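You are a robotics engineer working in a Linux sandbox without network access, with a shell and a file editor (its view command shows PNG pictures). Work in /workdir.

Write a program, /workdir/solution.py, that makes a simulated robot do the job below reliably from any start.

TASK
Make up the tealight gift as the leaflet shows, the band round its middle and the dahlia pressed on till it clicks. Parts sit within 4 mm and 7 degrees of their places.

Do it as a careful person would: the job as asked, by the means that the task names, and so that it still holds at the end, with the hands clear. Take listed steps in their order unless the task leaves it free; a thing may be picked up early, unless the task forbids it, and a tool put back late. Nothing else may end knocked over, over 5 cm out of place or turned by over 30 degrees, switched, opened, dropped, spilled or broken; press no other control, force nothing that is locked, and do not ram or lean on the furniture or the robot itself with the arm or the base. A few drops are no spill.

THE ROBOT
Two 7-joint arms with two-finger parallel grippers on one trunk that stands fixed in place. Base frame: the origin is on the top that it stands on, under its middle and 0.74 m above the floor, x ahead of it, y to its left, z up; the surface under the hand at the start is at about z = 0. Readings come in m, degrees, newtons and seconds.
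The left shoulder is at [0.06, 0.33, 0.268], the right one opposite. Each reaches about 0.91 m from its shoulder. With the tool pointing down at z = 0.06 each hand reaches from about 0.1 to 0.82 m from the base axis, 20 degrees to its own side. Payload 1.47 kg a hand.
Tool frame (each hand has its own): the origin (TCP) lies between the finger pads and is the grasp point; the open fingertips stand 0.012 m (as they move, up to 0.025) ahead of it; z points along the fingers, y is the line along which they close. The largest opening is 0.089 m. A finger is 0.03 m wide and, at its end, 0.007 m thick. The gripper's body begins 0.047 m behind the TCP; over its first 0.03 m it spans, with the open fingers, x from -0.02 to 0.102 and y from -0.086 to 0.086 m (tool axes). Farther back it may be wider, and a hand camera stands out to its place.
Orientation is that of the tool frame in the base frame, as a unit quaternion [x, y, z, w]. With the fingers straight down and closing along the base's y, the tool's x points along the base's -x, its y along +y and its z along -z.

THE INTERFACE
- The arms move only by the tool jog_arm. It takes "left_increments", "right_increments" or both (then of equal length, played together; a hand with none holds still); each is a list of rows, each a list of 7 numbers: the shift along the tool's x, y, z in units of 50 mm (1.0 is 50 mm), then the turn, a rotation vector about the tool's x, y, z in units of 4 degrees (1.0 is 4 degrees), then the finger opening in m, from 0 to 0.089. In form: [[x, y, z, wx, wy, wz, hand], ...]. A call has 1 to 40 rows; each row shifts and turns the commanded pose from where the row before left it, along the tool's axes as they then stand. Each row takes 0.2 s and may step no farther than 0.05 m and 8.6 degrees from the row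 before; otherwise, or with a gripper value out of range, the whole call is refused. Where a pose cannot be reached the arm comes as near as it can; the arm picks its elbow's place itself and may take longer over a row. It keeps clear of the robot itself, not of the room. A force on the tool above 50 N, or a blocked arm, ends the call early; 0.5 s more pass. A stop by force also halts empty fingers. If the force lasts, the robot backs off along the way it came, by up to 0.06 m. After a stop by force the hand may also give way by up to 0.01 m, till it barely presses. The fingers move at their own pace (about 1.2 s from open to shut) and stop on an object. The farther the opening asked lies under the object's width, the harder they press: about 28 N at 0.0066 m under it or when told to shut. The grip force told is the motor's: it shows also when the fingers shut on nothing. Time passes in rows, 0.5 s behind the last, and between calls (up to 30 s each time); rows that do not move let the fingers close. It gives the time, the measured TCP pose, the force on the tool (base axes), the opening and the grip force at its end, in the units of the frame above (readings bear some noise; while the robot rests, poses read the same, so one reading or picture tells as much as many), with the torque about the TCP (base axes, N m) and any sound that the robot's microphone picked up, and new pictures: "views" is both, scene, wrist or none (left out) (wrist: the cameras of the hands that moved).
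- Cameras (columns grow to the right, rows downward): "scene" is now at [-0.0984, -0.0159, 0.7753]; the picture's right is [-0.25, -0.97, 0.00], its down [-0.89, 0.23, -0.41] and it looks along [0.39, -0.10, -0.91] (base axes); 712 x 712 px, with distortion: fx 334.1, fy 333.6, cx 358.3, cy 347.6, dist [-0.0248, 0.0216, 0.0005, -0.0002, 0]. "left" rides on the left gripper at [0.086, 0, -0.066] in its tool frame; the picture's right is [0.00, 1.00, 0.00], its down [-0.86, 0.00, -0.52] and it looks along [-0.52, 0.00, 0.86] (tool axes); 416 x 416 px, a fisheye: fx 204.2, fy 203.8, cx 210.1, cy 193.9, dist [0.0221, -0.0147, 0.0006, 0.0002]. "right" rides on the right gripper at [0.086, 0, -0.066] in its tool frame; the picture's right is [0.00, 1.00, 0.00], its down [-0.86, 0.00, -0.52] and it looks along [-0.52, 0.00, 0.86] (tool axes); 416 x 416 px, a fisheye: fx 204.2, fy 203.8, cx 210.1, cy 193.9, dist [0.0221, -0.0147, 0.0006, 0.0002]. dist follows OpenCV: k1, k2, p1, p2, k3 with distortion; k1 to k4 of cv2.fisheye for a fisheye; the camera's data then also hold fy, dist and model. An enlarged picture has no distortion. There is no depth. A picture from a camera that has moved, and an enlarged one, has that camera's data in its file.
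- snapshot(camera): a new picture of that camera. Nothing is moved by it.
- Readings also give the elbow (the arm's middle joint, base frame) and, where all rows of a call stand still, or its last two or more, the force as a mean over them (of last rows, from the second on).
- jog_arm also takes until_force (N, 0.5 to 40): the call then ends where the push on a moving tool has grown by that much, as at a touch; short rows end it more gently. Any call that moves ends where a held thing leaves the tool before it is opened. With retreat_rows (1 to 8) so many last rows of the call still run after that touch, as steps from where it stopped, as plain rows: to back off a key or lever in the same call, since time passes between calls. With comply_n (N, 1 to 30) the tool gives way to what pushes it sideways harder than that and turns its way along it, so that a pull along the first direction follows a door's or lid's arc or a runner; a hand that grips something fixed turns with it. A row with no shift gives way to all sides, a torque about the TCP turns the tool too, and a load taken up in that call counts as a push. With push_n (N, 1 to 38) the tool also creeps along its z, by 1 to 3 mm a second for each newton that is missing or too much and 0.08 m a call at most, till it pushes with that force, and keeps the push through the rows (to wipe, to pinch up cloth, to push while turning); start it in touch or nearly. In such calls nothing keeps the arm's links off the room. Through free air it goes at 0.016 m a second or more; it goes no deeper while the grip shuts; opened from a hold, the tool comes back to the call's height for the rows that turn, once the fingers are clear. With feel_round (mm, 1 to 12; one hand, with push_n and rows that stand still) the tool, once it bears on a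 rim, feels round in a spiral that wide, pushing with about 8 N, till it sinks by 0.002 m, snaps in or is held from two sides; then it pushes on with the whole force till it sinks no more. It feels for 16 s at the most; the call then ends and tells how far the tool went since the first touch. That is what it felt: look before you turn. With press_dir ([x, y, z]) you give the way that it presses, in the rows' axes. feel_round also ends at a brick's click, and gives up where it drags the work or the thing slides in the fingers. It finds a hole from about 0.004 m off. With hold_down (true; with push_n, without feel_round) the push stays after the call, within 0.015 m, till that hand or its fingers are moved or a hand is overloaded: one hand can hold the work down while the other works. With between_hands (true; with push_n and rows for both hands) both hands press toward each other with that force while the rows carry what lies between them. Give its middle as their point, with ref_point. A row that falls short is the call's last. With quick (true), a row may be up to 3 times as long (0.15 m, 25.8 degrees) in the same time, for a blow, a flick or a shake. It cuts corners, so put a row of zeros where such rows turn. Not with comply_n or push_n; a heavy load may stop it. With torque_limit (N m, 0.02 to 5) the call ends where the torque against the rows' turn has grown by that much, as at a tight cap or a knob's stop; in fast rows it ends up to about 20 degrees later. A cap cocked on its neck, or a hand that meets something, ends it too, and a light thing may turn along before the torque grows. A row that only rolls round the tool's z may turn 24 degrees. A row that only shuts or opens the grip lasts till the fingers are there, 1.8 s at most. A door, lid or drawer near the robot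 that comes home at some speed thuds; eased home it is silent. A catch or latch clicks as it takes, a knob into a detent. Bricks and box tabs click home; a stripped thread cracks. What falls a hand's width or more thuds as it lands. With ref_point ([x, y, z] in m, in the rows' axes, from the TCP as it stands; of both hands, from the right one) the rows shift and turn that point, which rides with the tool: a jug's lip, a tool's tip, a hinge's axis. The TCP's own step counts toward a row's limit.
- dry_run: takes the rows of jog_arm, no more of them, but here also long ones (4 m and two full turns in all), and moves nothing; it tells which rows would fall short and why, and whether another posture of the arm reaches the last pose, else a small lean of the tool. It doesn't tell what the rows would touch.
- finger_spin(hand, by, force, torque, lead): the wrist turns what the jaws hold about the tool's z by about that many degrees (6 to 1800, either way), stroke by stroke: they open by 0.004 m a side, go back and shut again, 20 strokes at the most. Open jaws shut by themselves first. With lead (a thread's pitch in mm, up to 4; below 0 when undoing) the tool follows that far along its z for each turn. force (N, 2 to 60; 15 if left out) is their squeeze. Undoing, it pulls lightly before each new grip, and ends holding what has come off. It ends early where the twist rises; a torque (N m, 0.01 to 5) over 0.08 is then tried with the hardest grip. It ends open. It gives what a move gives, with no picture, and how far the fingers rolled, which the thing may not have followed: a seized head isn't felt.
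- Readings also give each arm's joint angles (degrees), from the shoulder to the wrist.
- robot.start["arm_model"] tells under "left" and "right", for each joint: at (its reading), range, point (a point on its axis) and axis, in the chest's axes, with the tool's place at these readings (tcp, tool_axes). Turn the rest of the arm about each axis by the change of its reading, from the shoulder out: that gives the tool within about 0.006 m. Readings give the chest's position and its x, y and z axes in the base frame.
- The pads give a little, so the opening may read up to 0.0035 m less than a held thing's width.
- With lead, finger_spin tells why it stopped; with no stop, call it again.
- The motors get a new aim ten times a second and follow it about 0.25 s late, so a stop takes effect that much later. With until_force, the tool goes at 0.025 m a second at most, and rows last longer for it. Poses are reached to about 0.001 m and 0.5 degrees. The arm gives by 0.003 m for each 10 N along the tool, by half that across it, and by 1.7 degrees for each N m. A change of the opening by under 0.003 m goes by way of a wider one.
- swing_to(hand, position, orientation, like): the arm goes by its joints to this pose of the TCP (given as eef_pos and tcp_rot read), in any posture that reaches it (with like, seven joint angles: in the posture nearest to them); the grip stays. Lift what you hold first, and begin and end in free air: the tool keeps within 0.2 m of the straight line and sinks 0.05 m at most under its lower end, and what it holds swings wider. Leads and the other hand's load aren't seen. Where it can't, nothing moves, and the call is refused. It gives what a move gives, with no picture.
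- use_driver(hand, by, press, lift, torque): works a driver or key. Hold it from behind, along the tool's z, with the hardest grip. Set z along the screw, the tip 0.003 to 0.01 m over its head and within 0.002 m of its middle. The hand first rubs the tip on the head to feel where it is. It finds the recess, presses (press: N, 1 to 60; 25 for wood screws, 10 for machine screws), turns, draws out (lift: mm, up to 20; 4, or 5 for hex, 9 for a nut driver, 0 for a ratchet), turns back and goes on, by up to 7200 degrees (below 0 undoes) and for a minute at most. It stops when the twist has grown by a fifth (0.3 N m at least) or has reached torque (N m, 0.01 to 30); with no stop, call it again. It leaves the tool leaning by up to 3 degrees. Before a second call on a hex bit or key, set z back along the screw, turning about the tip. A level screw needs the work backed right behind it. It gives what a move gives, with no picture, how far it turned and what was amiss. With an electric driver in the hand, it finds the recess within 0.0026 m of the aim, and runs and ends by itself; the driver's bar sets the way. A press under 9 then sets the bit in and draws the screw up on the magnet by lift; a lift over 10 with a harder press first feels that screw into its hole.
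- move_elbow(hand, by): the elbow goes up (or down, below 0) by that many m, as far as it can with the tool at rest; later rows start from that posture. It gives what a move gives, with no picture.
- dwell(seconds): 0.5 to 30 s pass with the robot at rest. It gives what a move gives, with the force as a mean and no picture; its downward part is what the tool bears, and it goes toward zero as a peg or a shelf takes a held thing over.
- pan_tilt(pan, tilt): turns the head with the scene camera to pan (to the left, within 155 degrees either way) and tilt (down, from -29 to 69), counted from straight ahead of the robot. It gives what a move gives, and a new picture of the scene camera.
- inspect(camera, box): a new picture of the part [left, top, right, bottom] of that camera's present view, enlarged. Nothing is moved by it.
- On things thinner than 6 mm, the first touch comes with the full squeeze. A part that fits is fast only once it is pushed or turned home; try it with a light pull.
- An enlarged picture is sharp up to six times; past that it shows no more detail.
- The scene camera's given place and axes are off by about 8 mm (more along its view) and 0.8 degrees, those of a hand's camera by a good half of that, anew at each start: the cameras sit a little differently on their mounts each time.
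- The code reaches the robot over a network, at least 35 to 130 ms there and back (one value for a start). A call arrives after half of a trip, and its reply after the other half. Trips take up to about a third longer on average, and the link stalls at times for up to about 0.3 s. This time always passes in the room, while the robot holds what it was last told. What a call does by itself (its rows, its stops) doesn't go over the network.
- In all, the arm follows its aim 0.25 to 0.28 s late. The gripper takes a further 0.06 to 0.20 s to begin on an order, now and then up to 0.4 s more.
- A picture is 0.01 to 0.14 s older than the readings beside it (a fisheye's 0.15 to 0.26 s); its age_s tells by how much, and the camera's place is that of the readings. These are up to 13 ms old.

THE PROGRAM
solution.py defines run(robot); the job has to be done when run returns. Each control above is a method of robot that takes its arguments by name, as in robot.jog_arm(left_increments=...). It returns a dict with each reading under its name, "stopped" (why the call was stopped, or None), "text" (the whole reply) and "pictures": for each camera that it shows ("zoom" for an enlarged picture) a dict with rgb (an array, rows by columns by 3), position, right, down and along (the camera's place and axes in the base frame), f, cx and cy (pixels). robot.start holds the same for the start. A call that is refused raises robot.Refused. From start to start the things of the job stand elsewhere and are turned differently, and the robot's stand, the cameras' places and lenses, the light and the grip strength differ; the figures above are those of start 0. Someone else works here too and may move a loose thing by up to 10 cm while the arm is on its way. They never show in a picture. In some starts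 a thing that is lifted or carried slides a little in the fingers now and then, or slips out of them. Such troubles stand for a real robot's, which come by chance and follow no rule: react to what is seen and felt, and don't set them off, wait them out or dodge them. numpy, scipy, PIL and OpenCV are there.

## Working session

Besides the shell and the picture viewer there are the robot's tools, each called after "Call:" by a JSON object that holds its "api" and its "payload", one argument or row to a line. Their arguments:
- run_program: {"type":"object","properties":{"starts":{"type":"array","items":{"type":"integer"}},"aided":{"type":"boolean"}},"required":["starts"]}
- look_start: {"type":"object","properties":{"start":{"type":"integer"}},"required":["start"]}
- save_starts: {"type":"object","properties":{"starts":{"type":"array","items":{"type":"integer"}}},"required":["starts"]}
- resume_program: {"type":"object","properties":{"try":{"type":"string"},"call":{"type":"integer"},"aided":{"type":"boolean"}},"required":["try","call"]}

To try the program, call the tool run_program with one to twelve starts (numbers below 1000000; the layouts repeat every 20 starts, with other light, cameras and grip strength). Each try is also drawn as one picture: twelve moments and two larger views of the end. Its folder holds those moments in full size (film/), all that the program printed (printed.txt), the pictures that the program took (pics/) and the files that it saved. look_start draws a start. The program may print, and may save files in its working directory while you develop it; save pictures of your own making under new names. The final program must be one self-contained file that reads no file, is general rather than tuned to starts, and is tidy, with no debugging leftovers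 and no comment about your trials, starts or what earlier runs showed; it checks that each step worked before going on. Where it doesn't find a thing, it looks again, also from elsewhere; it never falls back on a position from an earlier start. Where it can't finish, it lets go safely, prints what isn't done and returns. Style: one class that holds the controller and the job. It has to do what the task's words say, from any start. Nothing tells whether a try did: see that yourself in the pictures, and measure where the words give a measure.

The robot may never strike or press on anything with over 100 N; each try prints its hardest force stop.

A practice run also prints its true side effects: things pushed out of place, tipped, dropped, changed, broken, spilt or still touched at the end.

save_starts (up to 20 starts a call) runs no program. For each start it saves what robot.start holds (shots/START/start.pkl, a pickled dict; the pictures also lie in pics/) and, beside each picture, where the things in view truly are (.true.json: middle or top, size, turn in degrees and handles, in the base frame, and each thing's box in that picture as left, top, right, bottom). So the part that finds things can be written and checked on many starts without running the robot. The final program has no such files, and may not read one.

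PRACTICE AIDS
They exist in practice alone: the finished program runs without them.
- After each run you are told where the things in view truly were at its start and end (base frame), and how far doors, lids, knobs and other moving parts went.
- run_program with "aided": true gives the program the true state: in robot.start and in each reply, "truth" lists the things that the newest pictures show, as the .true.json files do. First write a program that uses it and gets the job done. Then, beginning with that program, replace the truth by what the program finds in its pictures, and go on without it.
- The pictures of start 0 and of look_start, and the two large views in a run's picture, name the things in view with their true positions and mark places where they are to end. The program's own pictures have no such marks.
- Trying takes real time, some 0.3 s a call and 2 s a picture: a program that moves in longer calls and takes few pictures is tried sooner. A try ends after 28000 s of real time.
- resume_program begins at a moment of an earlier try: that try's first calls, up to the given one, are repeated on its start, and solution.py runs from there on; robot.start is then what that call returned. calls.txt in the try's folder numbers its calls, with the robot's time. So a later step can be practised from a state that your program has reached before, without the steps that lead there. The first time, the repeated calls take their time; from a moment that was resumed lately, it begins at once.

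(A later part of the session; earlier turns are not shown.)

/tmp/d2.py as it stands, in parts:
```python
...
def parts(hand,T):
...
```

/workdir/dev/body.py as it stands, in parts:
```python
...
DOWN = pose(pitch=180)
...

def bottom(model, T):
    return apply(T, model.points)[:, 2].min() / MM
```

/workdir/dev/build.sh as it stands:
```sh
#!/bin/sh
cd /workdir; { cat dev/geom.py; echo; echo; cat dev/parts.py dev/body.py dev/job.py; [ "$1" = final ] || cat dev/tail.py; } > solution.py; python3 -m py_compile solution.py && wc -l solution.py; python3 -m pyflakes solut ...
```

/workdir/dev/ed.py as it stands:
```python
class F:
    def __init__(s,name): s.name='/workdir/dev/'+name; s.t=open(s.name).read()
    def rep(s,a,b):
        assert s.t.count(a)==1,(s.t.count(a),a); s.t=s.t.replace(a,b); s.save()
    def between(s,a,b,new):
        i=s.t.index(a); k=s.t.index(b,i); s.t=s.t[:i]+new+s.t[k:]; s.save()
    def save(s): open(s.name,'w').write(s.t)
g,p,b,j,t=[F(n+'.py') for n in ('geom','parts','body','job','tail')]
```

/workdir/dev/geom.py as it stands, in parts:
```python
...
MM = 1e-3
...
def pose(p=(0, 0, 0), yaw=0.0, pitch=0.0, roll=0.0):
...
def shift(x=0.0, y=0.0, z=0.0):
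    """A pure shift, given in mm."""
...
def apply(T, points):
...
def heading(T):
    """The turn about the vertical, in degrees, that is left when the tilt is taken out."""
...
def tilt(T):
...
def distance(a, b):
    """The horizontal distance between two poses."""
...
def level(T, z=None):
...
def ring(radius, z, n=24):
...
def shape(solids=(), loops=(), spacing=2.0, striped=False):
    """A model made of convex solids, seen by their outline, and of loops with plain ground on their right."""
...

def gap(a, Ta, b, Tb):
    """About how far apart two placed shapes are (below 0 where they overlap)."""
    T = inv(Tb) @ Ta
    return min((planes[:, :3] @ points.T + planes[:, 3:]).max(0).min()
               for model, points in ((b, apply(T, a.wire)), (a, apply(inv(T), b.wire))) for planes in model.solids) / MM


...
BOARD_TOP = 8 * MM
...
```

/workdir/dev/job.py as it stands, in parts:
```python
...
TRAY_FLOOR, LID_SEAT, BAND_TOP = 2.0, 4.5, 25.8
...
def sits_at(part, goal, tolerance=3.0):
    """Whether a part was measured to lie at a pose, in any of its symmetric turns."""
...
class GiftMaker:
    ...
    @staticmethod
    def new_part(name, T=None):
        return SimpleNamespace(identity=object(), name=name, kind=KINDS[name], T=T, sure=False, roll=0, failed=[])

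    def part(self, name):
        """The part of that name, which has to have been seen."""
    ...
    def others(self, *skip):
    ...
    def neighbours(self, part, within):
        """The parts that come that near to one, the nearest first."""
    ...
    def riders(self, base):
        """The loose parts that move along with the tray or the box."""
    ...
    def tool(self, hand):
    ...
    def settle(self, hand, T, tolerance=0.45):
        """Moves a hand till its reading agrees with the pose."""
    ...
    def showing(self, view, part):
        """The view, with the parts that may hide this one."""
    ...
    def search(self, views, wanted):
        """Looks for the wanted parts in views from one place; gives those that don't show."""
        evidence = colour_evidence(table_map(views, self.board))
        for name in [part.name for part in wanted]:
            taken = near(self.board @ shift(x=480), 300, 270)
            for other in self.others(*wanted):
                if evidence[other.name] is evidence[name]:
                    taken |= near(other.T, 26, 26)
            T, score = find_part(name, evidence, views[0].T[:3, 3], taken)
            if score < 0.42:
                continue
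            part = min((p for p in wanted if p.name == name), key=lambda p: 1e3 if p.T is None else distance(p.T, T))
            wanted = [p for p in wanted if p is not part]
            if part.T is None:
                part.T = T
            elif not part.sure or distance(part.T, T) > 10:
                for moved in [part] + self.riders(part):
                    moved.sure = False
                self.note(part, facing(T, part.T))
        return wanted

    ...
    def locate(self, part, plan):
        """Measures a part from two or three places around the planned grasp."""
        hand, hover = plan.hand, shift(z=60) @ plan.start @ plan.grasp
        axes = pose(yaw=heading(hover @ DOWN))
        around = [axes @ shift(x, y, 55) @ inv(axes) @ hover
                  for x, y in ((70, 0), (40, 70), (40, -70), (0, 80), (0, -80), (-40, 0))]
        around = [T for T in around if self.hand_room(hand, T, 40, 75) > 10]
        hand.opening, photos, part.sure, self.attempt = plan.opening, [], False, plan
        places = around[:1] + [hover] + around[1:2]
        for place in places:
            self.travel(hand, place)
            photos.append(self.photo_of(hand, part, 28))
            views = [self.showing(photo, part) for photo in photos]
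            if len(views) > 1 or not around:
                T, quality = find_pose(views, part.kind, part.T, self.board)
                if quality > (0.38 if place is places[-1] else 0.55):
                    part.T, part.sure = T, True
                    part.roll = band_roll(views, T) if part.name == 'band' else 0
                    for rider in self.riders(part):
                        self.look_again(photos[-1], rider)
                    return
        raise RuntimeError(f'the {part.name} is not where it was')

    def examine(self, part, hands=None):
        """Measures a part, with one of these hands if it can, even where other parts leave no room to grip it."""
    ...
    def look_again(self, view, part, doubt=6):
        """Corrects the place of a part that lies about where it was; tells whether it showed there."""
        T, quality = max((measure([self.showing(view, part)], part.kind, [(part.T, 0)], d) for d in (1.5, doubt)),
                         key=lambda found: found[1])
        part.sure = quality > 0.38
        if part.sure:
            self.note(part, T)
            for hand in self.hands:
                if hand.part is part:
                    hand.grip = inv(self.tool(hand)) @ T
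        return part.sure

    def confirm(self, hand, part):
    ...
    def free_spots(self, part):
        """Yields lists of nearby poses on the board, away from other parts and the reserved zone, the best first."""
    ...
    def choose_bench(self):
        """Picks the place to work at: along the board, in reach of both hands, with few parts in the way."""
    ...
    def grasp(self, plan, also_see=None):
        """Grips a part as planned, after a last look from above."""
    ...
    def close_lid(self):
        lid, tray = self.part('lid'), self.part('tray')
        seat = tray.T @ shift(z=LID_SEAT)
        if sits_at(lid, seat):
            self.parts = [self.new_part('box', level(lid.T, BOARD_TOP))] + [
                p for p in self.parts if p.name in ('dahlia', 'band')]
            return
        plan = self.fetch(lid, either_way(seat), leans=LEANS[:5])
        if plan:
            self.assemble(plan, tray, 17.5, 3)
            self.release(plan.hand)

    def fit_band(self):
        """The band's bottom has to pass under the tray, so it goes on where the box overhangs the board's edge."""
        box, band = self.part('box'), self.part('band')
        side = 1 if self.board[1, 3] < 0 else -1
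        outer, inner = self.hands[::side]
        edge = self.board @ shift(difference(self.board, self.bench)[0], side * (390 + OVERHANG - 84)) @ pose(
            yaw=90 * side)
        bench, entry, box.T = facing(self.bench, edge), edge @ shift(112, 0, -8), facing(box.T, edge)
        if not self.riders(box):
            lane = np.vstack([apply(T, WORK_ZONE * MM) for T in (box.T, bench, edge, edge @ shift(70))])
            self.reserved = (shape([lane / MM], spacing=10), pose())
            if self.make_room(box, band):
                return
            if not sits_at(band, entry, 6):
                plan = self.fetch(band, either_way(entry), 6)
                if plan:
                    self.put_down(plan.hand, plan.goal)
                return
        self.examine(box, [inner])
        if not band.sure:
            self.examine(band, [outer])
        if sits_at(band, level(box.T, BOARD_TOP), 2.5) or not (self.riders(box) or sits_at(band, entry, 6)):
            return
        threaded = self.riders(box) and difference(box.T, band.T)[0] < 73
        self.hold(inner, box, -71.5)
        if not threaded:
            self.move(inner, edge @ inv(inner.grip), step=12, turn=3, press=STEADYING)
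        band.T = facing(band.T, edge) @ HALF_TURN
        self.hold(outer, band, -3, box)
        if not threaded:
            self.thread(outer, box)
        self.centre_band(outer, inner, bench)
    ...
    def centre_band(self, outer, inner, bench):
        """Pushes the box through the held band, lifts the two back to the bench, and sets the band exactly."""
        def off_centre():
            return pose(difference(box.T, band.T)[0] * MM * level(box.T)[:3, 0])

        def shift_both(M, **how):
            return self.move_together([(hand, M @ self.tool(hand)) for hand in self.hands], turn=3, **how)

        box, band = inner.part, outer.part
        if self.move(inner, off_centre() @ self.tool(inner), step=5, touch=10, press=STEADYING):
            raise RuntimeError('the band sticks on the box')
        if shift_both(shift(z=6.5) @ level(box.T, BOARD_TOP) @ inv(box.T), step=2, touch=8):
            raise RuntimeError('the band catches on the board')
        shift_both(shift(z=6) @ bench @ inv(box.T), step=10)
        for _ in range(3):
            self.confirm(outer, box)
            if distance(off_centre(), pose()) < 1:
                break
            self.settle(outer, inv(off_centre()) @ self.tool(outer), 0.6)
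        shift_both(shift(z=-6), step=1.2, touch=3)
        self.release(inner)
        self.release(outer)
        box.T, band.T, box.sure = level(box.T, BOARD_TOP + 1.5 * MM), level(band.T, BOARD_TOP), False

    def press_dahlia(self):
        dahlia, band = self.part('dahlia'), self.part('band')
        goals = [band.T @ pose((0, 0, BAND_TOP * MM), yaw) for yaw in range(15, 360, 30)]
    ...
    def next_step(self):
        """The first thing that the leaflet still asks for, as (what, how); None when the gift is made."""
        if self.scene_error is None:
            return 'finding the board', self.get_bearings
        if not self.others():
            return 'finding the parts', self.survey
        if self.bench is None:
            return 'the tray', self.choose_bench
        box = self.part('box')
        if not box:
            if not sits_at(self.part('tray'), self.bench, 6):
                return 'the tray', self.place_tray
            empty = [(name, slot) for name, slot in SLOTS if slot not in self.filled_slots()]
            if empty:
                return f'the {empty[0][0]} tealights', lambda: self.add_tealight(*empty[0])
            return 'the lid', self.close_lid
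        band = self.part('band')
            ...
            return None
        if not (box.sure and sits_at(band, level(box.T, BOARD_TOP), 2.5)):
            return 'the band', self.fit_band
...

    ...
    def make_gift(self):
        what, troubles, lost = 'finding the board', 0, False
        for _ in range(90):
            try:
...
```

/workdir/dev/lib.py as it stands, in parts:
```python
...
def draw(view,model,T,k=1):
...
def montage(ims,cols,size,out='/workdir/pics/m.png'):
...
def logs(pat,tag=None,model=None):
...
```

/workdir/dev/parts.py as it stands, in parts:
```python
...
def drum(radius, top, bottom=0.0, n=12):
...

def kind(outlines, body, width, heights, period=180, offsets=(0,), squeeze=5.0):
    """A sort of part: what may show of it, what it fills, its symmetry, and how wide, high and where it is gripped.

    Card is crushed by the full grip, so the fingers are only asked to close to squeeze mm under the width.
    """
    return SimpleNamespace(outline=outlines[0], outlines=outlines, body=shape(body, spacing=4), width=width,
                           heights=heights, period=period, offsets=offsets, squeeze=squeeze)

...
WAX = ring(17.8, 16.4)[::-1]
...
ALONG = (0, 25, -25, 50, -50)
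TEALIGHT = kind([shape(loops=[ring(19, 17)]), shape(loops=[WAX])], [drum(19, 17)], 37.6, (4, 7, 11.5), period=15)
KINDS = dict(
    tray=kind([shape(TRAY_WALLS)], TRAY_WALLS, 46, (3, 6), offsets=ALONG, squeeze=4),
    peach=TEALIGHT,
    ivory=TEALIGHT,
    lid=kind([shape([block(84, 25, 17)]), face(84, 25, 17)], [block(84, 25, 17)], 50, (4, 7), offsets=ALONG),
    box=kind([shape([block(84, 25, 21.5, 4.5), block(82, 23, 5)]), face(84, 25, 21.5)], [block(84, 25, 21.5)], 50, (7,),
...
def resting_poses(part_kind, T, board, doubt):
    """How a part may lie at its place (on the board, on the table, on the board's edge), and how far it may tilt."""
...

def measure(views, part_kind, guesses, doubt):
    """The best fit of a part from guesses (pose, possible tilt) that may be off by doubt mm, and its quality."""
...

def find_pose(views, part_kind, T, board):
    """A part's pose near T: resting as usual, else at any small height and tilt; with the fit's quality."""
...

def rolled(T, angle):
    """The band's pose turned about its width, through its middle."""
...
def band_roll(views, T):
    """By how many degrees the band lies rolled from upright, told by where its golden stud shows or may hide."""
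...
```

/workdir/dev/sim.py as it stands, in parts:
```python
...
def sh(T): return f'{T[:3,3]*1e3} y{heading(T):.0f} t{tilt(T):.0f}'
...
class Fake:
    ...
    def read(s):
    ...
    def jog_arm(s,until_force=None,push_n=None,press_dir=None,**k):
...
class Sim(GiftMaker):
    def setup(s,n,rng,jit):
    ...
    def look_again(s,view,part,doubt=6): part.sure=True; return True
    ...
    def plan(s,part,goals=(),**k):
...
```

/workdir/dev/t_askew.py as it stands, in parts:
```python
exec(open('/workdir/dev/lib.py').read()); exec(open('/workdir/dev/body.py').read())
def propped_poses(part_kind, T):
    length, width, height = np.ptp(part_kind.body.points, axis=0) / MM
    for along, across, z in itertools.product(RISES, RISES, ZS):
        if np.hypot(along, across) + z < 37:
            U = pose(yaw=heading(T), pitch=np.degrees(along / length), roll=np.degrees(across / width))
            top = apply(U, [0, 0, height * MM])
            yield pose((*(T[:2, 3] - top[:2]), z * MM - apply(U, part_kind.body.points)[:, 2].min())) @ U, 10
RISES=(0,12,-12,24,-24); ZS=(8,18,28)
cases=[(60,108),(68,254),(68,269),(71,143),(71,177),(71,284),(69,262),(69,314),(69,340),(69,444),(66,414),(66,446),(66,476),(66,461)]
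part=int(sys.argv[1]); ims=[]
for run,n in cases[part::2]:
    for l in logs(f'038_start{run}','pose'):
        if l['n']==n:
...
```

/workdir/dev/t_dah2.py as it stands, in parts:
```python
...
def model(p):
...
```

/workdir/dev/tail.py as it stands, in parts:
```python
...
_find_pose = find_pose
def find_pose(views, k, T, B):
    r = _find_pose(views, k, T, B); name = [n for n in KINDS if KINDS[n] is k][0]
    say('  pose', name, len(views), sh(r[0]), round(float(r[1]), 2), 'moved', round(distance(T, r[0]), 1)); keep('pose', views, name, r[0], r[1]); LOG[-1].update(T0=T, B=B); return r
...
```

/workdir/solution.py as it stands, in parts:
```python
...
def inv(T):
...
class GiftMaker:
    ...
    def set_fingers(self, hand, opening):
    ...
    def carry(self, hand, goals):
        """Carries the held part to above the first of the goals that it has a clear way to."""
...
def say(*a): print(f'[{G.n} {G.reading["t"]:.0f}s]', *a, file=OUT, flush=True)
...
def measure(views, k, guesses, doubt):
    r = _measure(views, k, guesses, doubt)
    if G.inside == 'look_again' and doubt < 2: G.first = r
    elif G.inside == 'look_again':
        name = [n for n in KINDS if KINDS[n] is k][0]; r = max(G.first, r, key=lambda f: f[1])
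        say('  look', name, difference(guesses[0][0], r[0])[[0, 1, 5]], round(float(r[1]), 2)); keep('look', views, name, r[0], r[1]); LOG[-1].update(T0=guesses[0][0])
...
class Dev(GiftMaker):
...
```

View /workdir/pics/m.png

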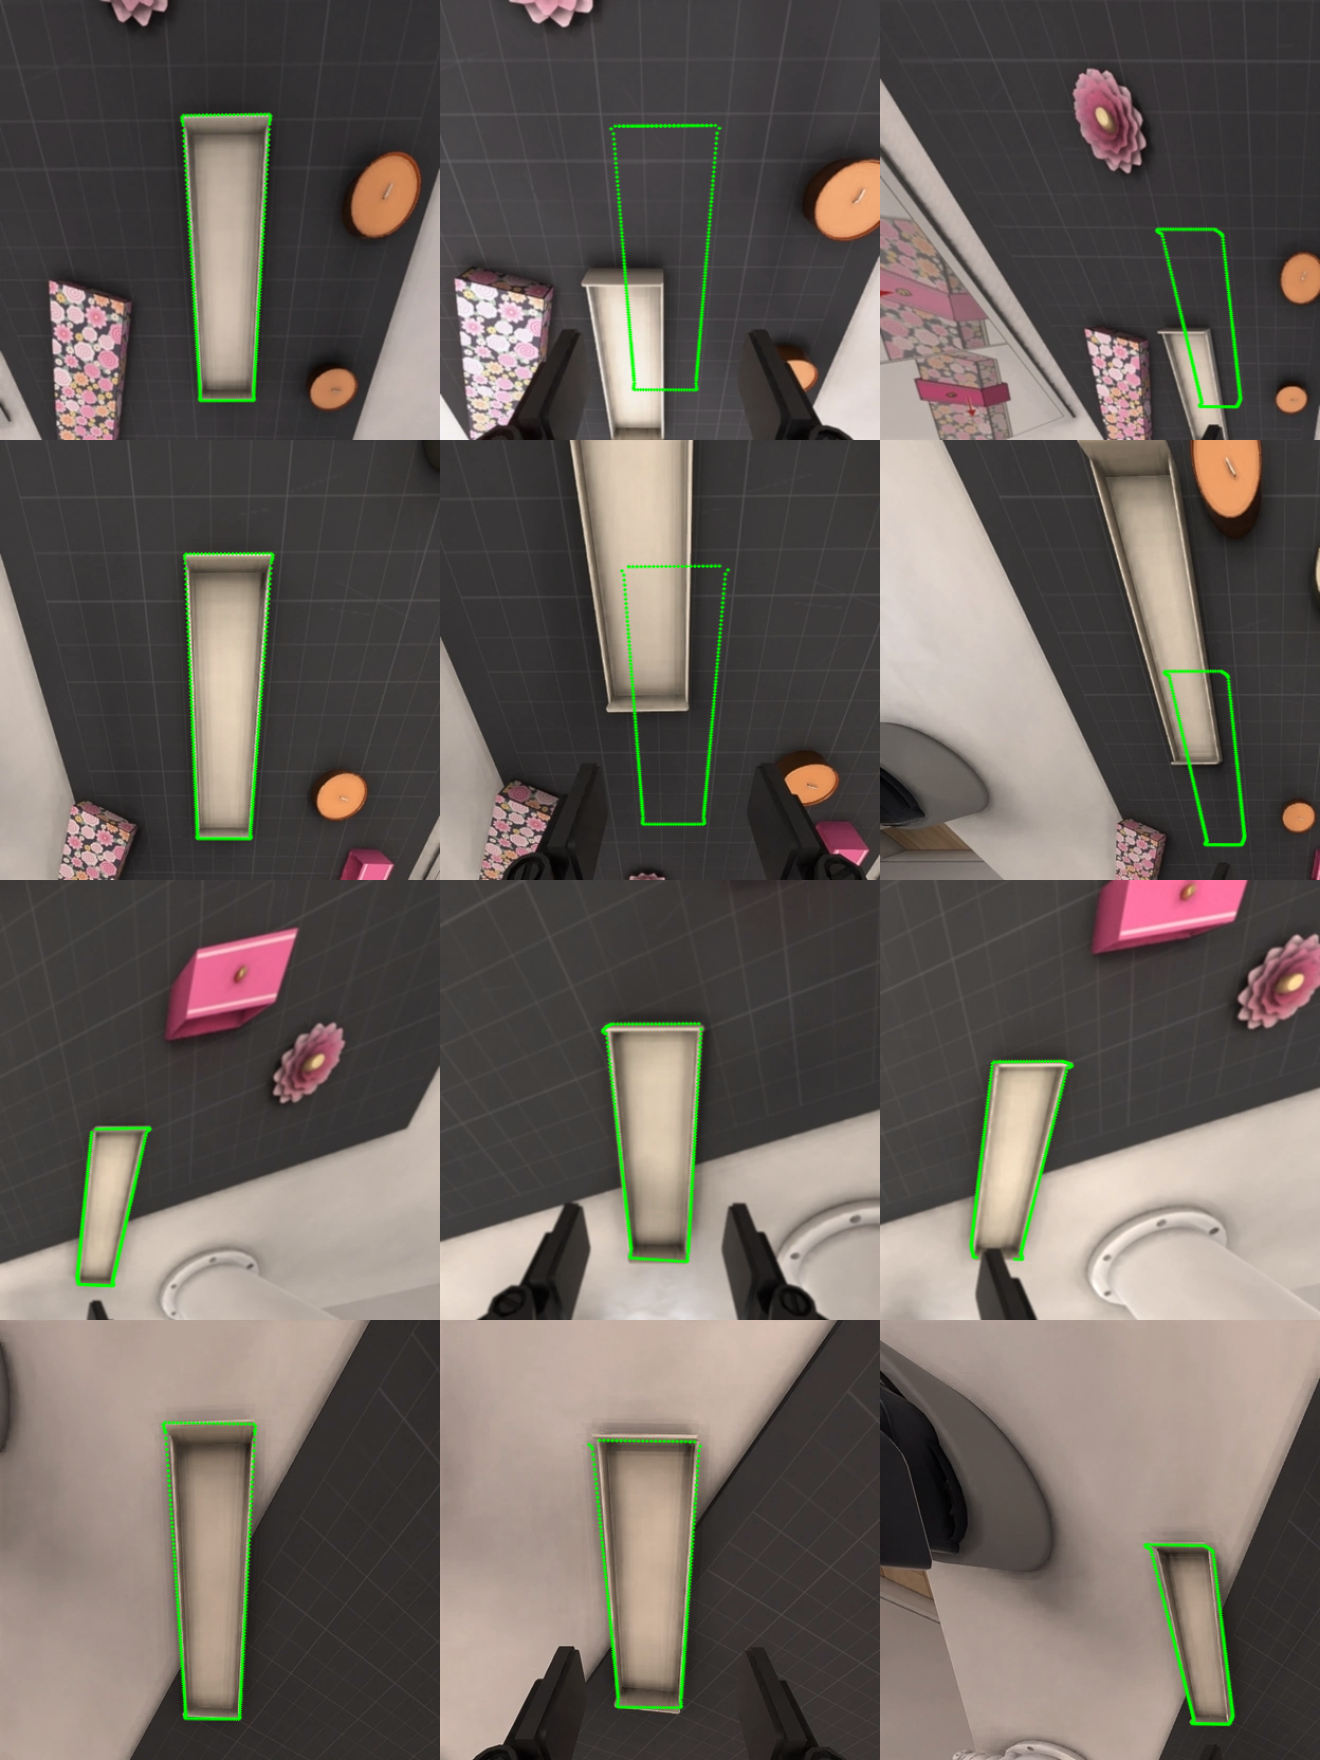

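```bash
cd /workdir; cat > /tmp/e.py <<'EOF'
exec(open('/workdir/dev/ed.py').read())
p.between("def find_pose(views","def rolled(",'''def find_pose(views, part_kind, T, board, thorough):
    """A part's pose near T, resting as usual or, if thorough, also propped up on something; with the fit's quality."""
    start, raised = T, [T[2, 3]] if T[2, 3] > BOARD_TOP + MM else []
    for these, doubt in ((views[:1], 14), (views, 4)):
        places = [T @ shift(x) for x in ((0, 22, -22) if doubt > 4 and part_kind.offsets is ALONG else (0,))]
        guesses = [guess for U in places for guess in resting_poses(part_kind, U, board, doubt)]
        T, quality = measure(these, part_kind, guesses + [(level(T, z), 0) for z in raised], doubt)
    if thorough and quality < part_kind.clear_fit:
        U, other = measure(views, part_kind, list(propped_poses(part_kind, start)), 14)
        if other > quality + 0.1:
            flat = abs(U[2, 3] - BOARD_TOP) < 3 * MM and tilt(U) < 2.5 and not raised
            return level(U, BOARD_TOP) if flat else U, other
    return T, quality


''')
p.rep('''def measure(views, part_kind, guesses, doubt):''','''def propped_poses(part_kind, T):
    """How a part may lie at its place after falling on another one, and how far it may tilt from there."""
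    length, width, height = np.ptp(part_kind.body.points, axis=0) / MM
    rises = (0, 12, -12, 24, -24)
    for along, across, z in itertools.product(rises, rises, (8, 18, 28)):
        if np.hypot(along, across) + z < 37:
            U = pose(yaw=heading(T), pitch=np.degrees(along / length), roll=np.degrees(across / width))
            top = apply(U, [0, 0, height * MM])
            yield pose((*(T[:2, 3] - top[:2]), (z - bottom(part_kind.body, U)) * MM)) @ U, 10


def measure(views, part_kind, guesses, doubt):''')
p.rep("offsets=(0,), squeeze=5.0):","offsets=(0,), squeeze=5.0, clear_fit=0.6):")
p.rep("heights=heights, period=period, offsets=offsets, squeeze=squeeze)","heights=heights, period=period, offsets=offsets, squeeze=squeeze, clear_fit=clear_fit)")
p.rep("""    Card is crushed by the full grip, so the fingers are only asked to close to squeeze mm under the width.
""","""    Card is crushed by the full grip, so the fingers are only asked to close to squeeze mm under the width.
    A pose that fits the pictures worse than clear_fit is in doubt.
""")
p.rep("""TEALIGHT = kind([shape(loops=[ring(19, 17)]), shape(loops=[WAX])], [drum(19, 17)], 37.6, (4, 7, 11.5), period=15)""",
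"""TEALIGHT = kind([shape(loops=[ring(19, 17)]), shape(loops=[WAX])], [drum(19, 17)], 37.6, (4, 7, 11.5), period=15,
                clear_fit=0.75)""")
b.between("\n\ndef bottom(model, T):","/ MM\n","@@")
b.rep("@@/ MM\n","")
g.rep('''def gap(a, Ta, b, Tb):''','''def bottom(model, T):
    return apply(T, model.points)[:, 2].min() / MM


def gap(a, Ta, b, Tb):''')
j.between("""            if len(views) > 1 or not around:""","""        raise RuntimeError(f'the {part.name} is not where it was')

    def examine""","""            last = place is places[-1]
            if len(views) > 1 or last:
                T, quality = find_pose(views, part.kind, part.T, self.board, last)
                if quality > (0.38 if last else part.kind.clear_fit):
                    part.T, part.sure = T, True
                    part.roll = band_roll(views, T) if part.name == 'band' else 0
                    for rider in self.riders(part):
                        self.look_again(photos[-1], rider)
                    if tilt(T) < 2 and any(part in self.riders(p) for p in self.others() if p.name == 'tray'):
                        part.T = level(T, BOARD_TOP + TRAY_FLOOR * MM)
                        self.look_again(photos[-1], part)
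                    return
""")
j.rep("""            elif not part.sure or distance(part.T, T) > 10:
""","""            elif not part.sure or (distance(part.T, T) > 25 and score > 0.5):
""")
t.rep("def find_pose(views, k, T, B):\n    r = _find_pose(views, k, T, B)","def find_pose(views, k, T, B, th):\n    r = _find_pose(views, k, T, B, th)")
EOF
python3 /tmp/e.py; tail -5 dev/body.py; dev/build.sh
cat > dev/t_rescue.py <<'EOF'
import sys
src=open('/workdir/dev/sim.py').read().split('import io,contextlib')[0]
exec(src)
def P(x,y,z,*e): return pose(np.array([x,y,z])*MM,*e)
cases={'60':(P(329,0,8,-90),[],P(316.07,60.08,17.2,-179,-20.4,-5.6)),
 '68':(P(356,0,8,90),[60,-60,-20],P(354.3,7.5,20.35,172.6,8.15,34.3)),
 '71a':(P(329,0,8,89),[60],P(357.9,-84.2,18.8,-179.8,-39.3,-10.2)),
 '71b':(P(329,0,8,89),[60],P(327.6,-69.3,18.6,-90.7,-33.5,-1.1)),
 '67':(P(314,0,8,87),[-60],P(316,45.4,10,0,0,0)),
 'side':(P(329,0,8,90),[60,-60,-20],P(316,20,17.2,-179,-20.4,0)),
 'top':(P(329,0,8,90),[60,-60,-20],P(329,-35,27,0,0,0))}
for name,(tray,slots,T) in cases.items():
    G=Sim(Fake()); G.setup(0,np.random.default_rng(0),0); t=time.time()
    G.parts=[G.new_part('tray',tray)]+[G.new_part('peach',tray@shift(x,0,2)) for x in slots]+[G.new_part('ivory',T)]
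    G.choose_bench(); part=G.parts[-1]
    r=G.plan(part,next(G.free_spots(part)))
    print(name,f'{time.time()-t:.0f}s',r and (r.hand.name,round(r.cost),r.opening,round(tilt(r.grasp@DOWN)),sh(r.start@r.grasp@DOWN),(r.grasp[:3,3]*1e3).round(1)))
EOF
python3 dev/t_rescue.py
```

```text
    return [turn @ T for turn, T in zip(turns, straight_path(hand, a, inv(turns[-1]) @ b, n))]


def at_least(z, T):
    return shift(z=max(0, z - T[2, 3] / MM)) @ T
1603 solution.py
60 6s ('left', 179, 55.6, 20, '[328.2  56.4  54.6] y179 t5', array([ 1.7,  0. , 39.4]))
68 3s ('left', 80, 55.6, 35, '[353.5  19.5  51.6] y95 t0', array([-8.2,  0. , 32.5]))
71a 1s ('right', 26, 55.6, 0, '[375.5 -89.1  40.3] y-18 t40', array([-0. ,  0. , 28.2]))
71b 3s ('right', 86, 55.6, 35, '[328.4 -58.2  50.2] y-91 t2', array([ 8.2,  0. , 32.5]))
67 6s ('left', 160, 55.6, 0, '[316.   45.4  45.7] y90 t0', array([-0. ,  0. , 35.7]))
side 8s ('left', 183, 55.6, 20, '[328.1  20.2  54.7] y-179 t0', array([ 1.7,  0. , 39.4]))
top 1s ('right', 38, 55.6, 0, '[329.  -35.   55.2] y180 t0', array([-0. ,  0. , 28.2]))
```

```bash
cd /workdir; grep -A22 "held box" runs/038_start70/log.txt | cut -c1-120 | grep -v plan; cat > dev/t_centre.py <<'EOF'
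exec(open('/workdir/dev/lib.py').read())
for f in sorted(glob.glob(f'/workdir/runs/{sys.argv[1]}_*/log.pkl')):
    L=[l for l in pickle.load(open(f,'rb')) if l['tag'] in('look','pose')]
    for a,b in zip(L,L[1:]):
        if a['tag']=='pose' and a['model']=='box' and b['model']=='band' and a['n']==b['n']:
            print(f.split('/')[3],'band-box',((b['T']-a['T'])[:2,3]*1e3).round(1),'box',(a['T'][:3,3]*1e3).round(1),round(a['q'],2),round(b['q'],2))
EOF
python3 dev/t_centre.py 037; python3 dev/t_centre.py 038
```

```text
[301 405s]  held box gap 49.9 16.6N
[306 416s]   look band [ 1.   0.3 -0. ] 1.0
[307 416s]   look box [-1.6  0.4  0.2] 0.97
[311 424s]  held band gap 54.5 16.1N
[323 447s]   look box [-4.  -0.1 -0. ] 0.51
[329 453s]   look box [ 6.3 -0.2  0.3] 0.63
[338 461s]   look box [ 0.3  0.  -0.1] 0.51
[344 469s] STEP the band
[354 484s]   pose box 2 [328.9 -34.3   9.5] y89.7 t0.0 0.86 moved 0.4
[354 484s]   look band [-0.2 -0.1 -0.2] 0.99
[354 484s] STEP the dahlia
[363 499s]   pose dahlia 2 [ 227.9 -330.8    8. ] y-9.8 t0.0 0.9 moved 7.5
[366 502s]   look dahlia [0.2 0.  0. ] 0.89
[369 507s]  held dahlia gap 39.5 13.3N
[369 507s] TROUBLE made: drop ('dahlia', 1, 0, 0)
[375 517s] TROUBLE in order the dahlia slipped out of the fingers
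[381 520s]   found box [330. -42.   8.] y90.0 t0.0 0.44
[381 520s]   found dahlia [356. -40.   8.] y0.0 t0.0 0.3
[381 520s] missing ['dahlia'] 1.1s
037_start40 band-box [-0.7  2.1] box [329.2   4.8   9.5] 0.87 0.99
037_start42 band-box [-0.5 -1.3] box [328.4   2.1   9.5] 0.82 0.99
037_start43 band-box [-0.6  1.1] box [299.9  42.2   9.5] 0.92 0.99
037_start45 band-box [-0.7  0.2] box [312.2  61.9   9.5] 0.87 0.98
037_start47 band-box [ 0.5 -1.8] box [314.1   0.4   9.5] 0.88 0.99
037_start49 band-box [ 0.4 -0.3] box [328.2  -1.4   9.5] 0.86 0.99
037_start50 band-box [0.2 1.5] box [330.5 -40.6   9.5] 0.87 0.99
037_start51 band-box [0.2 1.8] box [330.9   1.4   9.5] 0.89 1.0
037_start52 band-box [ 0.4 -0.3] box [369.7 119.9   9.5] 0.88 0.98
037_start53 band-box [-0.5  0.3] box [327.8   1.3   9.5] 0.91 0.99
037_start54 band-box [-0.8 -0.9] box [329.  -97.5   9.5] 0.87 0.99
038_start61 band-box [-0.4  1.1] box [301.4   1.7   9.5] 0.85 0.99
038_start62 band-box [-0.5  0.3] box [328.2   0.2   9.5] 0.84 0.99
038_start63 band-box [0.6 1.2] box [301.   41.6   9.5] 0.94 1.0
038_start64 band-box [ 0.3 -0.1] box [ 372.6 -115.1    9.5] 0.89 0.99
038_start65 band-box [0.5 0.4] box [299.   41.1   9.5] 0.92 0.97
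038_start66 band-box [ 0.5 -0. ] box [ 313.8 -121.2    9.5] 0.91 0.96
038_start66 band-box [-0.1 -1.1] box [ 319.  -442.     4.3] 0.76 1.0
038_start66 band-box [-0.1  0.2] box [ 313.7 -120.4    9.5] 0.79 0.86
038_start69 band-box [-0.5 -1.8] box [327.3  -0.9   9.5] 0.87 1.0
038_start70 band-box [0.5 2.4] box [328.9 -34.3   9.5] 0.86 0.99
```

```bash
cd /workdir; for d in runs/037_* runs/038_*; do python3 - "$d" <<'EOF'
import sys
L=open(sys.argv[1]+'/log.txt').read().splitlines()
k=[i for i,l in enumerate(L) if 'held box' in l]
if k:
    S=L[k[0]:]; e=[i for i,l in enumerate(S) if 'STEP' in l][0]
    S=S[:e]; h=[i for i,l in enumerate(S) if 'held band' in l]
    if h: print(sys.argv[1][-7:],' | '.join(l.split('look box')[1] for l in S if 'look box' in l))
EOF
done; cat > /tmp/v.py <<'EOF'
exec(open('/workdir/dev/lib.py').read())
ims=[]
for l in logs('038_start70','look'):
    if l['n'] in (307,323,329,338): ims.append(draw(l['views'][0],KINDS[l['model']].outline,l['T']))
montage(ims,2,700)
EOF
python3 /tmp/v.py; awk '$1>=318 && $1<=344' runs/038_start70/trace.txt | cut -c1-105
```

```text
start40  [-1.8 -0.2  0.1] 0.82 |  [-2.4 -0.1  0. ] 0.94 |  [ 4.2  0.3 -0. ] 0.72 |  [-0.2  0.5 -0.2] 0.81
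start42  [-0.8  0.3  0.1] 0.95 |  [ 0.7 -0.3  0. ] 0.7
start43  [-0.4 -0.1 -0.1] 0.88 |  [ 1.4  0.  -0.2] 0.59 |  [ 0.3  0.  -0.1] 0.71
start45  [-0.9  0.5 -0. ] 0.93 |  [ 0.2 -0.3  0. ] 0.77 |  [-0.5  0.   0. ] 0.77 |  [0.4 0.1 0. ] 0.76
start47  [-0.4 -0.3  0.1] 0.88 |  [ 0.1  0.3 -0.1] 0.73
start49  [-0.1  0.1 -0.1] 0.96 |  [-0.7  0.   0. ] 0.7 |  [ 0.  -0.1 -0. ] 0.66
start50  [-0.1 -0.   0.3] 0.95 |  [-0.1  0.1 -0.1] 0.78
start51  [-1.4 -0.   0.2] 0.86 |  [ 1.1  0.4 -0.2] 0.87 |  [ 0.6 -0.4 -0. ] 0.7 |  [-0.1  0.2 -0.1] 0.7
start53  [-0.5  0.1  0.2] 0.83 |  [ 0.2  0.3 -0.1] 0.73 |  [ 0.2  0.1 -0.1] 0.7
start54  [-1.2  0.1 -0.2] 0.97 |  [1.5 0.1 0.1] 0.85
start61  [-1.  -0.1 -0.1] 0.98 |  [ 0.4 -0.2 -0. ] 0.74
start62  [-0.8  0.6  0.2] 0.95 |  [ 1.3 -0.8 -0.8] 0.6
start63  [-1.2  0.2  0.1] 1.0 |  [ 0.4 -0.1  0. ] 0.89 |  [-0.1 -0.1 -0.1] 0.93
start64  [-0.6  0.   0.1] 0.86 |  [ 0.6  0.3 -0.1] 0.7 |  [-0.1 -0.1 -0. ] 0.68
start65  [-0.6 -0.2 -0.1] 0.88 |  [-0.3  0.1 -0.1] 0.88 |  [-0.2  0.3  0.1] 0.8 |  [0.3 0.1 0. ] 0.8
start66  [ 0.2 -0.4 -0.1] 0.82 |  [0.3 0.9 0. ] 0.76 |  [ 0.2 -0.2 -0. ] 0.79
start69  [-0.7 -0.2 -0. ] 0.96 |  [-0.1  0.6  0.7] 0.67 |  [-0.5  0.4 -0.1] 0.51 |  [ 0.1 -0.   0.1] 0.51
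start70  [-1.6  0.4  0.2] 0.97 |  [-4.  -0.1 -0. ] 0.51 |  [ 6.3 -0.2  0.3] 0.63 |  [ 0.3  0.  -0.1] 0.51
318 jog_arm l 8 [327.9 361.3  36.1] [-90.  -16.1   0.3] F [0.0, 0.7, 0.1] g 54.5 16.7 [ -8 -10  -6 165  2
319 jog_arm r 14 [328.6 286.3  41.3] [ 90.  -16.4   0. ] F [-0.3, -1.5, 3.4] g 49.9 17.1 [ 74  44 -10  91
320 jog_arm l 4 [327.7 361.6  42.5] [-90.  -16.1   0.3] F [-0.6, 0.1, -0.7] g 54.5 16.7 [ -9 -12  -6 165 
320 jog_arm r 4 [328.4 287.   47.9] [ 90.  -16.4   0. ] F [-0.2, -0.6, -0.4] g 49.9 16.4 [ 74  43 -10  91
321 jog_arm l 40 [328.7 -35.3  40.3] [-90.  -16.1   0.3] F [-3.4, 0.7, 3.7] g 54.5 16.7 [ 32  13  21 142 
321 jog_arm r 40 [ 328.  -110.2   46.5] [ 89.7 -15.9  -0.1] F [2.3, -1.5, -5.8] g 49.9 17.0 [ 49  -4 -11 
324 jog_arm l 1 [328.4 -37.9  39.4] [-89.9 -16.    0.2] F [-2.4, 3.2, 3.9] g 54.5 15.8 [ 33  13  20 142  
325 jog_arm l 1 [328.7 -38.4  39.7] [-90.  -16.    0.3] F [-1.5, 3.0, 3.7] g 54.5 16.4 [ 33  13  20 142  
326 jog_arm l 1 [328.7 -39.1  40.5] [-90.  -15.9   0.2] F [-2.3, 3.3, 3.4] g 54.5 16.1 [ 33  13  20 142  
327 jog_arm l 1 [328.8 -39.2  40.7] [-90.  -16.    0.3] F [-2.5, 3.2, 3.4] g 54.5 16.2 [ 33  13  20 142  
330 jog_arm l 1 [329.4 -37.   41.9] [-90.  -16.3   0.3] F [-2.3, -2.4, 1.8] g 54.5 16.0 [ 32  13  20 142 
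331 jog_arm l 1 [329.  -35.8  41.9] [-90.  -16.3   0.3] F [-2.0, -2.6, 2.7] g 54.5 16.4 [ 32  13  21 143 
332 jog_arm l 1 [329.4 -35.8  41.4] [-90.1 -16.3   0.4] F [-2.8, -2.6, 3.6] g 54.5 16.0 [ 32  13  21 142 
333 jog_arm l 1 [329.2 -35.4  41.4] [-90.2 -16.2   0.4] F [-1.6, -3.7, 3.5] g 54.5 16.1 [ 32  13  20 142 
334 jog_arm l 1 [329.2 -35.1  41.2] [-90.2 -16.2   0.4] F [-2.7, -3.4, 4.5] g 54.5 15.5 [ 32  13  20 143 
335 jog_arm l 1 [328.3 -34.7  41.4] [-89.7 -16.    0.4] F [-1.3, -2.8, 3.0] g 54.5 15.6 [ 33  13  20 143 
336 jog_arm l 1 [328.4 -34.4  41.4] [-89.7 -16.    0.4] F [-1.5, -3.5, 2.4] g 54.5 16.3 [ 33  13  20 143 
339 jog_arm l 1 [328.8 -30.2  41.3] [-89.7 -16.    0.5] F [-2.8, -3.0, 3.3] g 54.5 16.9 [ 32  12  20 143 
340 jog_arm l 6 [329.2 -29.5  39.3] [-89.6 -15.7   0.4] F [-1.6, -0.5, 0.7] g 54.5 16.1 [ 32  13  20 143 
340 jog_arm r 6 [ 328.6 -107.3   45.9] [ 89.8 -16.3  -0.1] F [1.1, 1.7, -2.0] g 49.9 16.4 [ 50  -3 -11 15
341 jog_arm r 1 [ 328.5 -108.4   45.8] [ 89.9 -16.4  -0.1] F [-0.4, 0.3, -0.3] g 60.5 0.2 [ 50  -4 -11 15
342 jog_arm r 5 [ 328.  -107.8  105.6] [ 90.  -16.3  -0.2] F [-0.3, 0.1, 0.3] g 60.5 0.0 [ 42 -16  -8 160
343 jog_arm l 1 [329.2 -28.4  39.1] [-89.6 -15.7   0.4] F [-0.7, 0.5, -0.2] g 64.9 0.1 [ 32  12  20 143  
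344 jog_arm l 4 [329.8 -28.3  99.4] [-89.6 -15.7   0.4] F [0.4, -0.3, -0.5] g 64.9 0.2 [ 32   2  19 143  
```

View /workdir/pics/m.png

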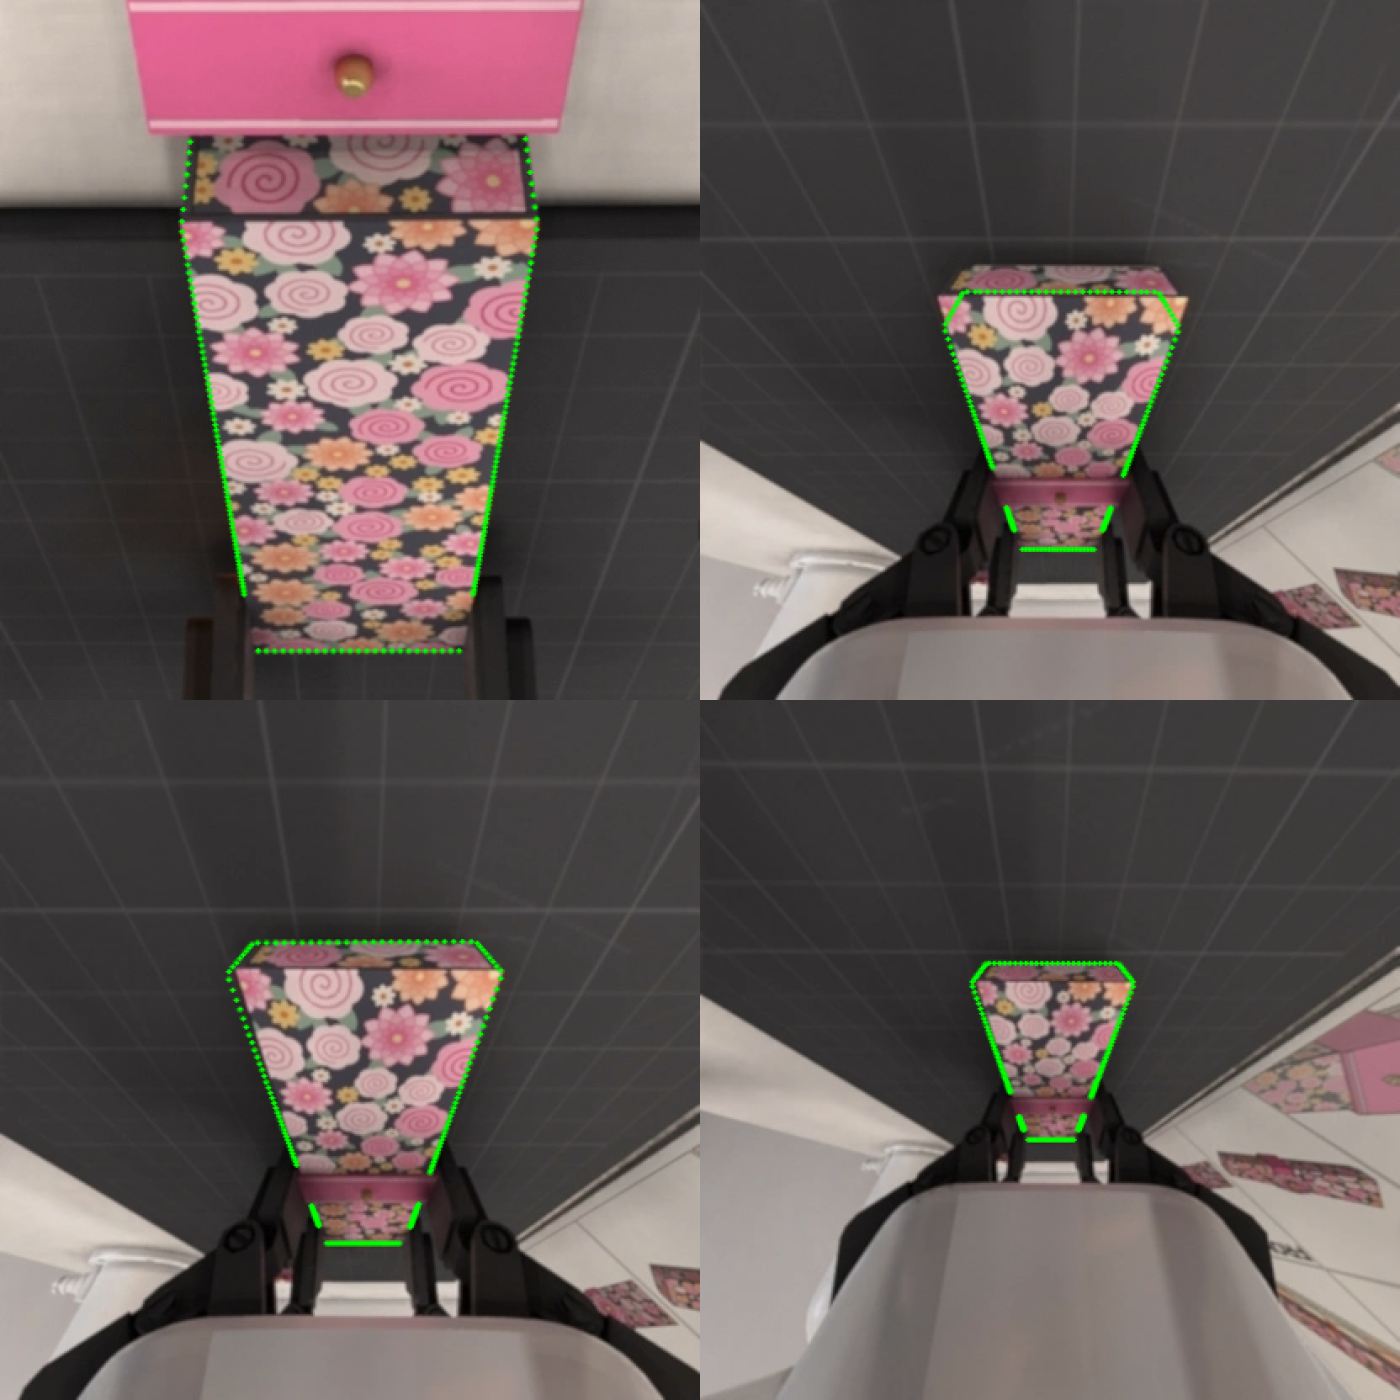

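```bash
cd /workdir; cat > /tmp/e.py <<'EOF'
exec(open('/workdir/dev/ed.py').read())
j.rep("""        T, quality = max((measure([self.showing(view, part)], part.kind, [(part.T, 0)], d) for d in (1.5, doubt)),
                         key=lambda found: found[1])
""","""        views = [self.showing(view, part)]
        T, quality = max((measure(views, part.kind, [(part.T, 0)], d) for d in (1.5, 3, doubt)), key=lambda f: f[1])
""")
t.rep("""    if G.inside == 'look_again' and doubt < 2: G.first = r
""","""    if G.inside == 'look_again' and doubt < 2: G.first = r
    elif G.inside == 'look_again' and doubt == 3: G.first = max(G.first, r, key=lambda f: f[1])
""")
j.rep("elif not part.sure or (distance(part.T, T) > 25 and score > 0.5):","elif not part.sure or (25 < distance(part.T, T) < 130 and score > 0.5):")
j.rep("""        for _ in range(3):
            self.confirm(outer, box)
            if distance(off_centre(), pose()) < 1:
                break
            self.settle(outer, inv(off_centre()) @ self.tool(outer), 0.6)
        shift_both(shift(z=-6), step=1.2, touch=3)
""","""        shift_both(shift(z=-6), step=1.2, touch=3)
        for _ in range(4):
            self.confirm(outer, box)
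            if distance(off_centre(), pose()) < 0.9:
                break
            self.settle(outer, inv(off_centre()) @ self.tool(outer), 0.6)
""")
j.rep("""        if not self.riders(box):
            lane =""","""        if not box.sure:
            return self.examine(box, [inner])
        if not band.sure and band in self.neighbours(box, 20):
            return self.examine(band, [outer])
        if not self.riders(box):
            lane =""")
j.between("        self.examine(box, [inner])\n        if not band.sure:\n","        threaded = ","")
j.rep("""            self.parts = [self.new_part('box', level(lid.T, BOARD_TOP))] + [
                p for p in self.parts if p.name in ('dahlia', 'band')]
""","""            self.parts = [p for p in self.parts if p.name in ('dahlia', 'band')]
            self.parts.insert(0, self.new_part('box', level(lid.T, BOARD_TOP), sure=True))
""")
j.rep("def new_part(name, T=None):","def new_part(name, T=None, sure=False):")
j.rep("T=T, sure=False, roll=0","T=T, sure=sure, roll=0")
j.rep("if not (box.sure and sits_at(band, level(box.T, BOARD_TOP), 2.5)):","if not (box.sure and sits_at(band, level(box.T, BOARD_TOP), 2.2)):")
j.rep("for _ in range(90):","for _ in range(120):")
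EOF
python3 /tmp/e.py; sed -n '/def fit_band/,/def hold/p' dev/job.py; dev/build.sh; (python3 dev/sim.py 0 9 -q & python3 dev/sim.py 10 19 -q; wait) | tail; cat dev/x_drop.py >> solution.py; python3 -m py_compile solution.py
```

```text
    def fit_band(self):
        """The band's bottom has to pass under the tray, so it goes on where the box overhangs the board's edge."""
        box, band = self.part('box'), self.part('band')
        side = 1 if self.board[1, 3] < 0 else -1
        outer, inner = self.hands[::side]
        edge = self.board @ shift(difference(self.board, self.bench)[0], side * (390 + OVERHANG - 84)) @ pose(
            yaw=90 * side)
        bench, entry, box.T = facing(self.bench, edge), edge @ shift(112, 0, -8), facing(box.T, edge)
        if not box.sure:
            return self.examine(box, [inner])
        if not band.sure and band in self.neighbours(box, 20):
            return self.examine(band, [outer])
        if not self.riders(box):
            lane = np.vstack([apply(T, WORK_ZONE * MM) for T in (box.T, bench, edge, edge @ shift(70))])
            self.reserved = (shape([lane / MM], spacing=10), pose())
            if self.make_room(box, band):
                return
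            if not sits_at(band, entry, 6):
                plan = self.fetch(band, either_way(entry), 6)
                if plan:
                    self.put_down(plan.hand, plan.goal)
                return
        threaded = self.riders(box) and difference(box.T, band.T)[0] < 73
        self.hold(inner, box, -71.5)
        if not threaded:
            self.move(inner, edge @ inv(inner.grip), step=12, turn=3, press=STEADYING)
        band.T = facing(band.T, edge) @ HALF_TURN
        self.hold(outer, band, -3, box)
        if not threaded:
            self.thread(outer, box)
        self.centre_band(outer, inner, bench)

    def hold(self, hand, part, offset, also_see=None):
1603 solution.py
```

```bash
cd /workdir; cat > dev/x_drop.py <<'EOF'
# development only: let a part fall near its base, to exercise the recovery
import os
CASES = [('peach', 1, 0, 12), ('ivory', 2, 0, 15), ('lid', 1, 30, 8), ('band', 1, -62, 0), ('both', 1, 0, 0), ('both', 1, 1, 0),
         ('dahlia', 1, 25, 35), ('peach', 2, 14, 0), ('ivory', 2, 10, 8), ('lid', 1, 2, 3), ('dahlia', 1, 40, 5), ('peach', 2, 25, 36)]
SEEN = {}
def due(name):
    SEEN[name] = SEEN.get(name, 0) + 1
    if (name, SEEN[name]) == CASE[:2]: say('TROUBLE made: drop', CASE); return True
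def fall(self, hand):
    w = (hand.part.kind.width + 8) * MM
    self.robot.jog_arm(**{hand.name + '_increments': [[0] * 6 + [w]]})
    self.robot.jog_arm(**{hand.name + '_increments': [[0, 0, -0.7, 0, 0, 0, w]]}); hand.aim = None
    hand.grip = shift(z=35) @ hand.grip
    self.set_fingers(hand, hand.opening)
_assemble, _put_down, _confirm = Dev.assemble, Dev.put_down, Dev.confirm
def drop_assemble(self, plan, base, entry, force):
    if due(plan.part.name):
        self.carry(plan.hand, [plan.goal @ shift(*CASE[2:])]); fall(self, plan.hand)
    return _assemble(self, plan, base, entry, force)
def drop_put_down(self, hand, goal):
    if hand.part.name == 'band' and goal[2, 3] < 0.002 and due('band'):
        self.carry(hand, [shift(0, np.sign(goal[1, 3]) * CASE[2], 8) @ goal]); fall(self, hand)
    return _put_down(self, hand, goal)
_together = Dev.move_together
def drop_together(self, goals, **k):
    if len(goals) == 2 and k.get('step') == 10 and due('both'):
        _together(self, [(h, pose((T[:3, 3] - self.tool(h)[:3, 3]) / 2) @ self.tool(h)) for h, T in goals], **k)
        fall(self, [h for h in self.hands if h.part.name == ('box', 'band')[CASE[2]]][0])
    return _together(self, goals, **k)
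Dev.assemble, Dev.put_down, Dev.move_together = drop_assemble, drop_put_down, drop_together
_run = run
def run(robot):
    global CASE
    CASE = CASES[int(os.getcwd().rstrip('/').split('start')[-1]) % len(CASES)]; print(CASE)
    _run(robot)
EOF
dev/build.sh; cat dev/x_drop.py >> solution.py; python3 -m py_compile solution.py
```

```text
1603 solution.py
```

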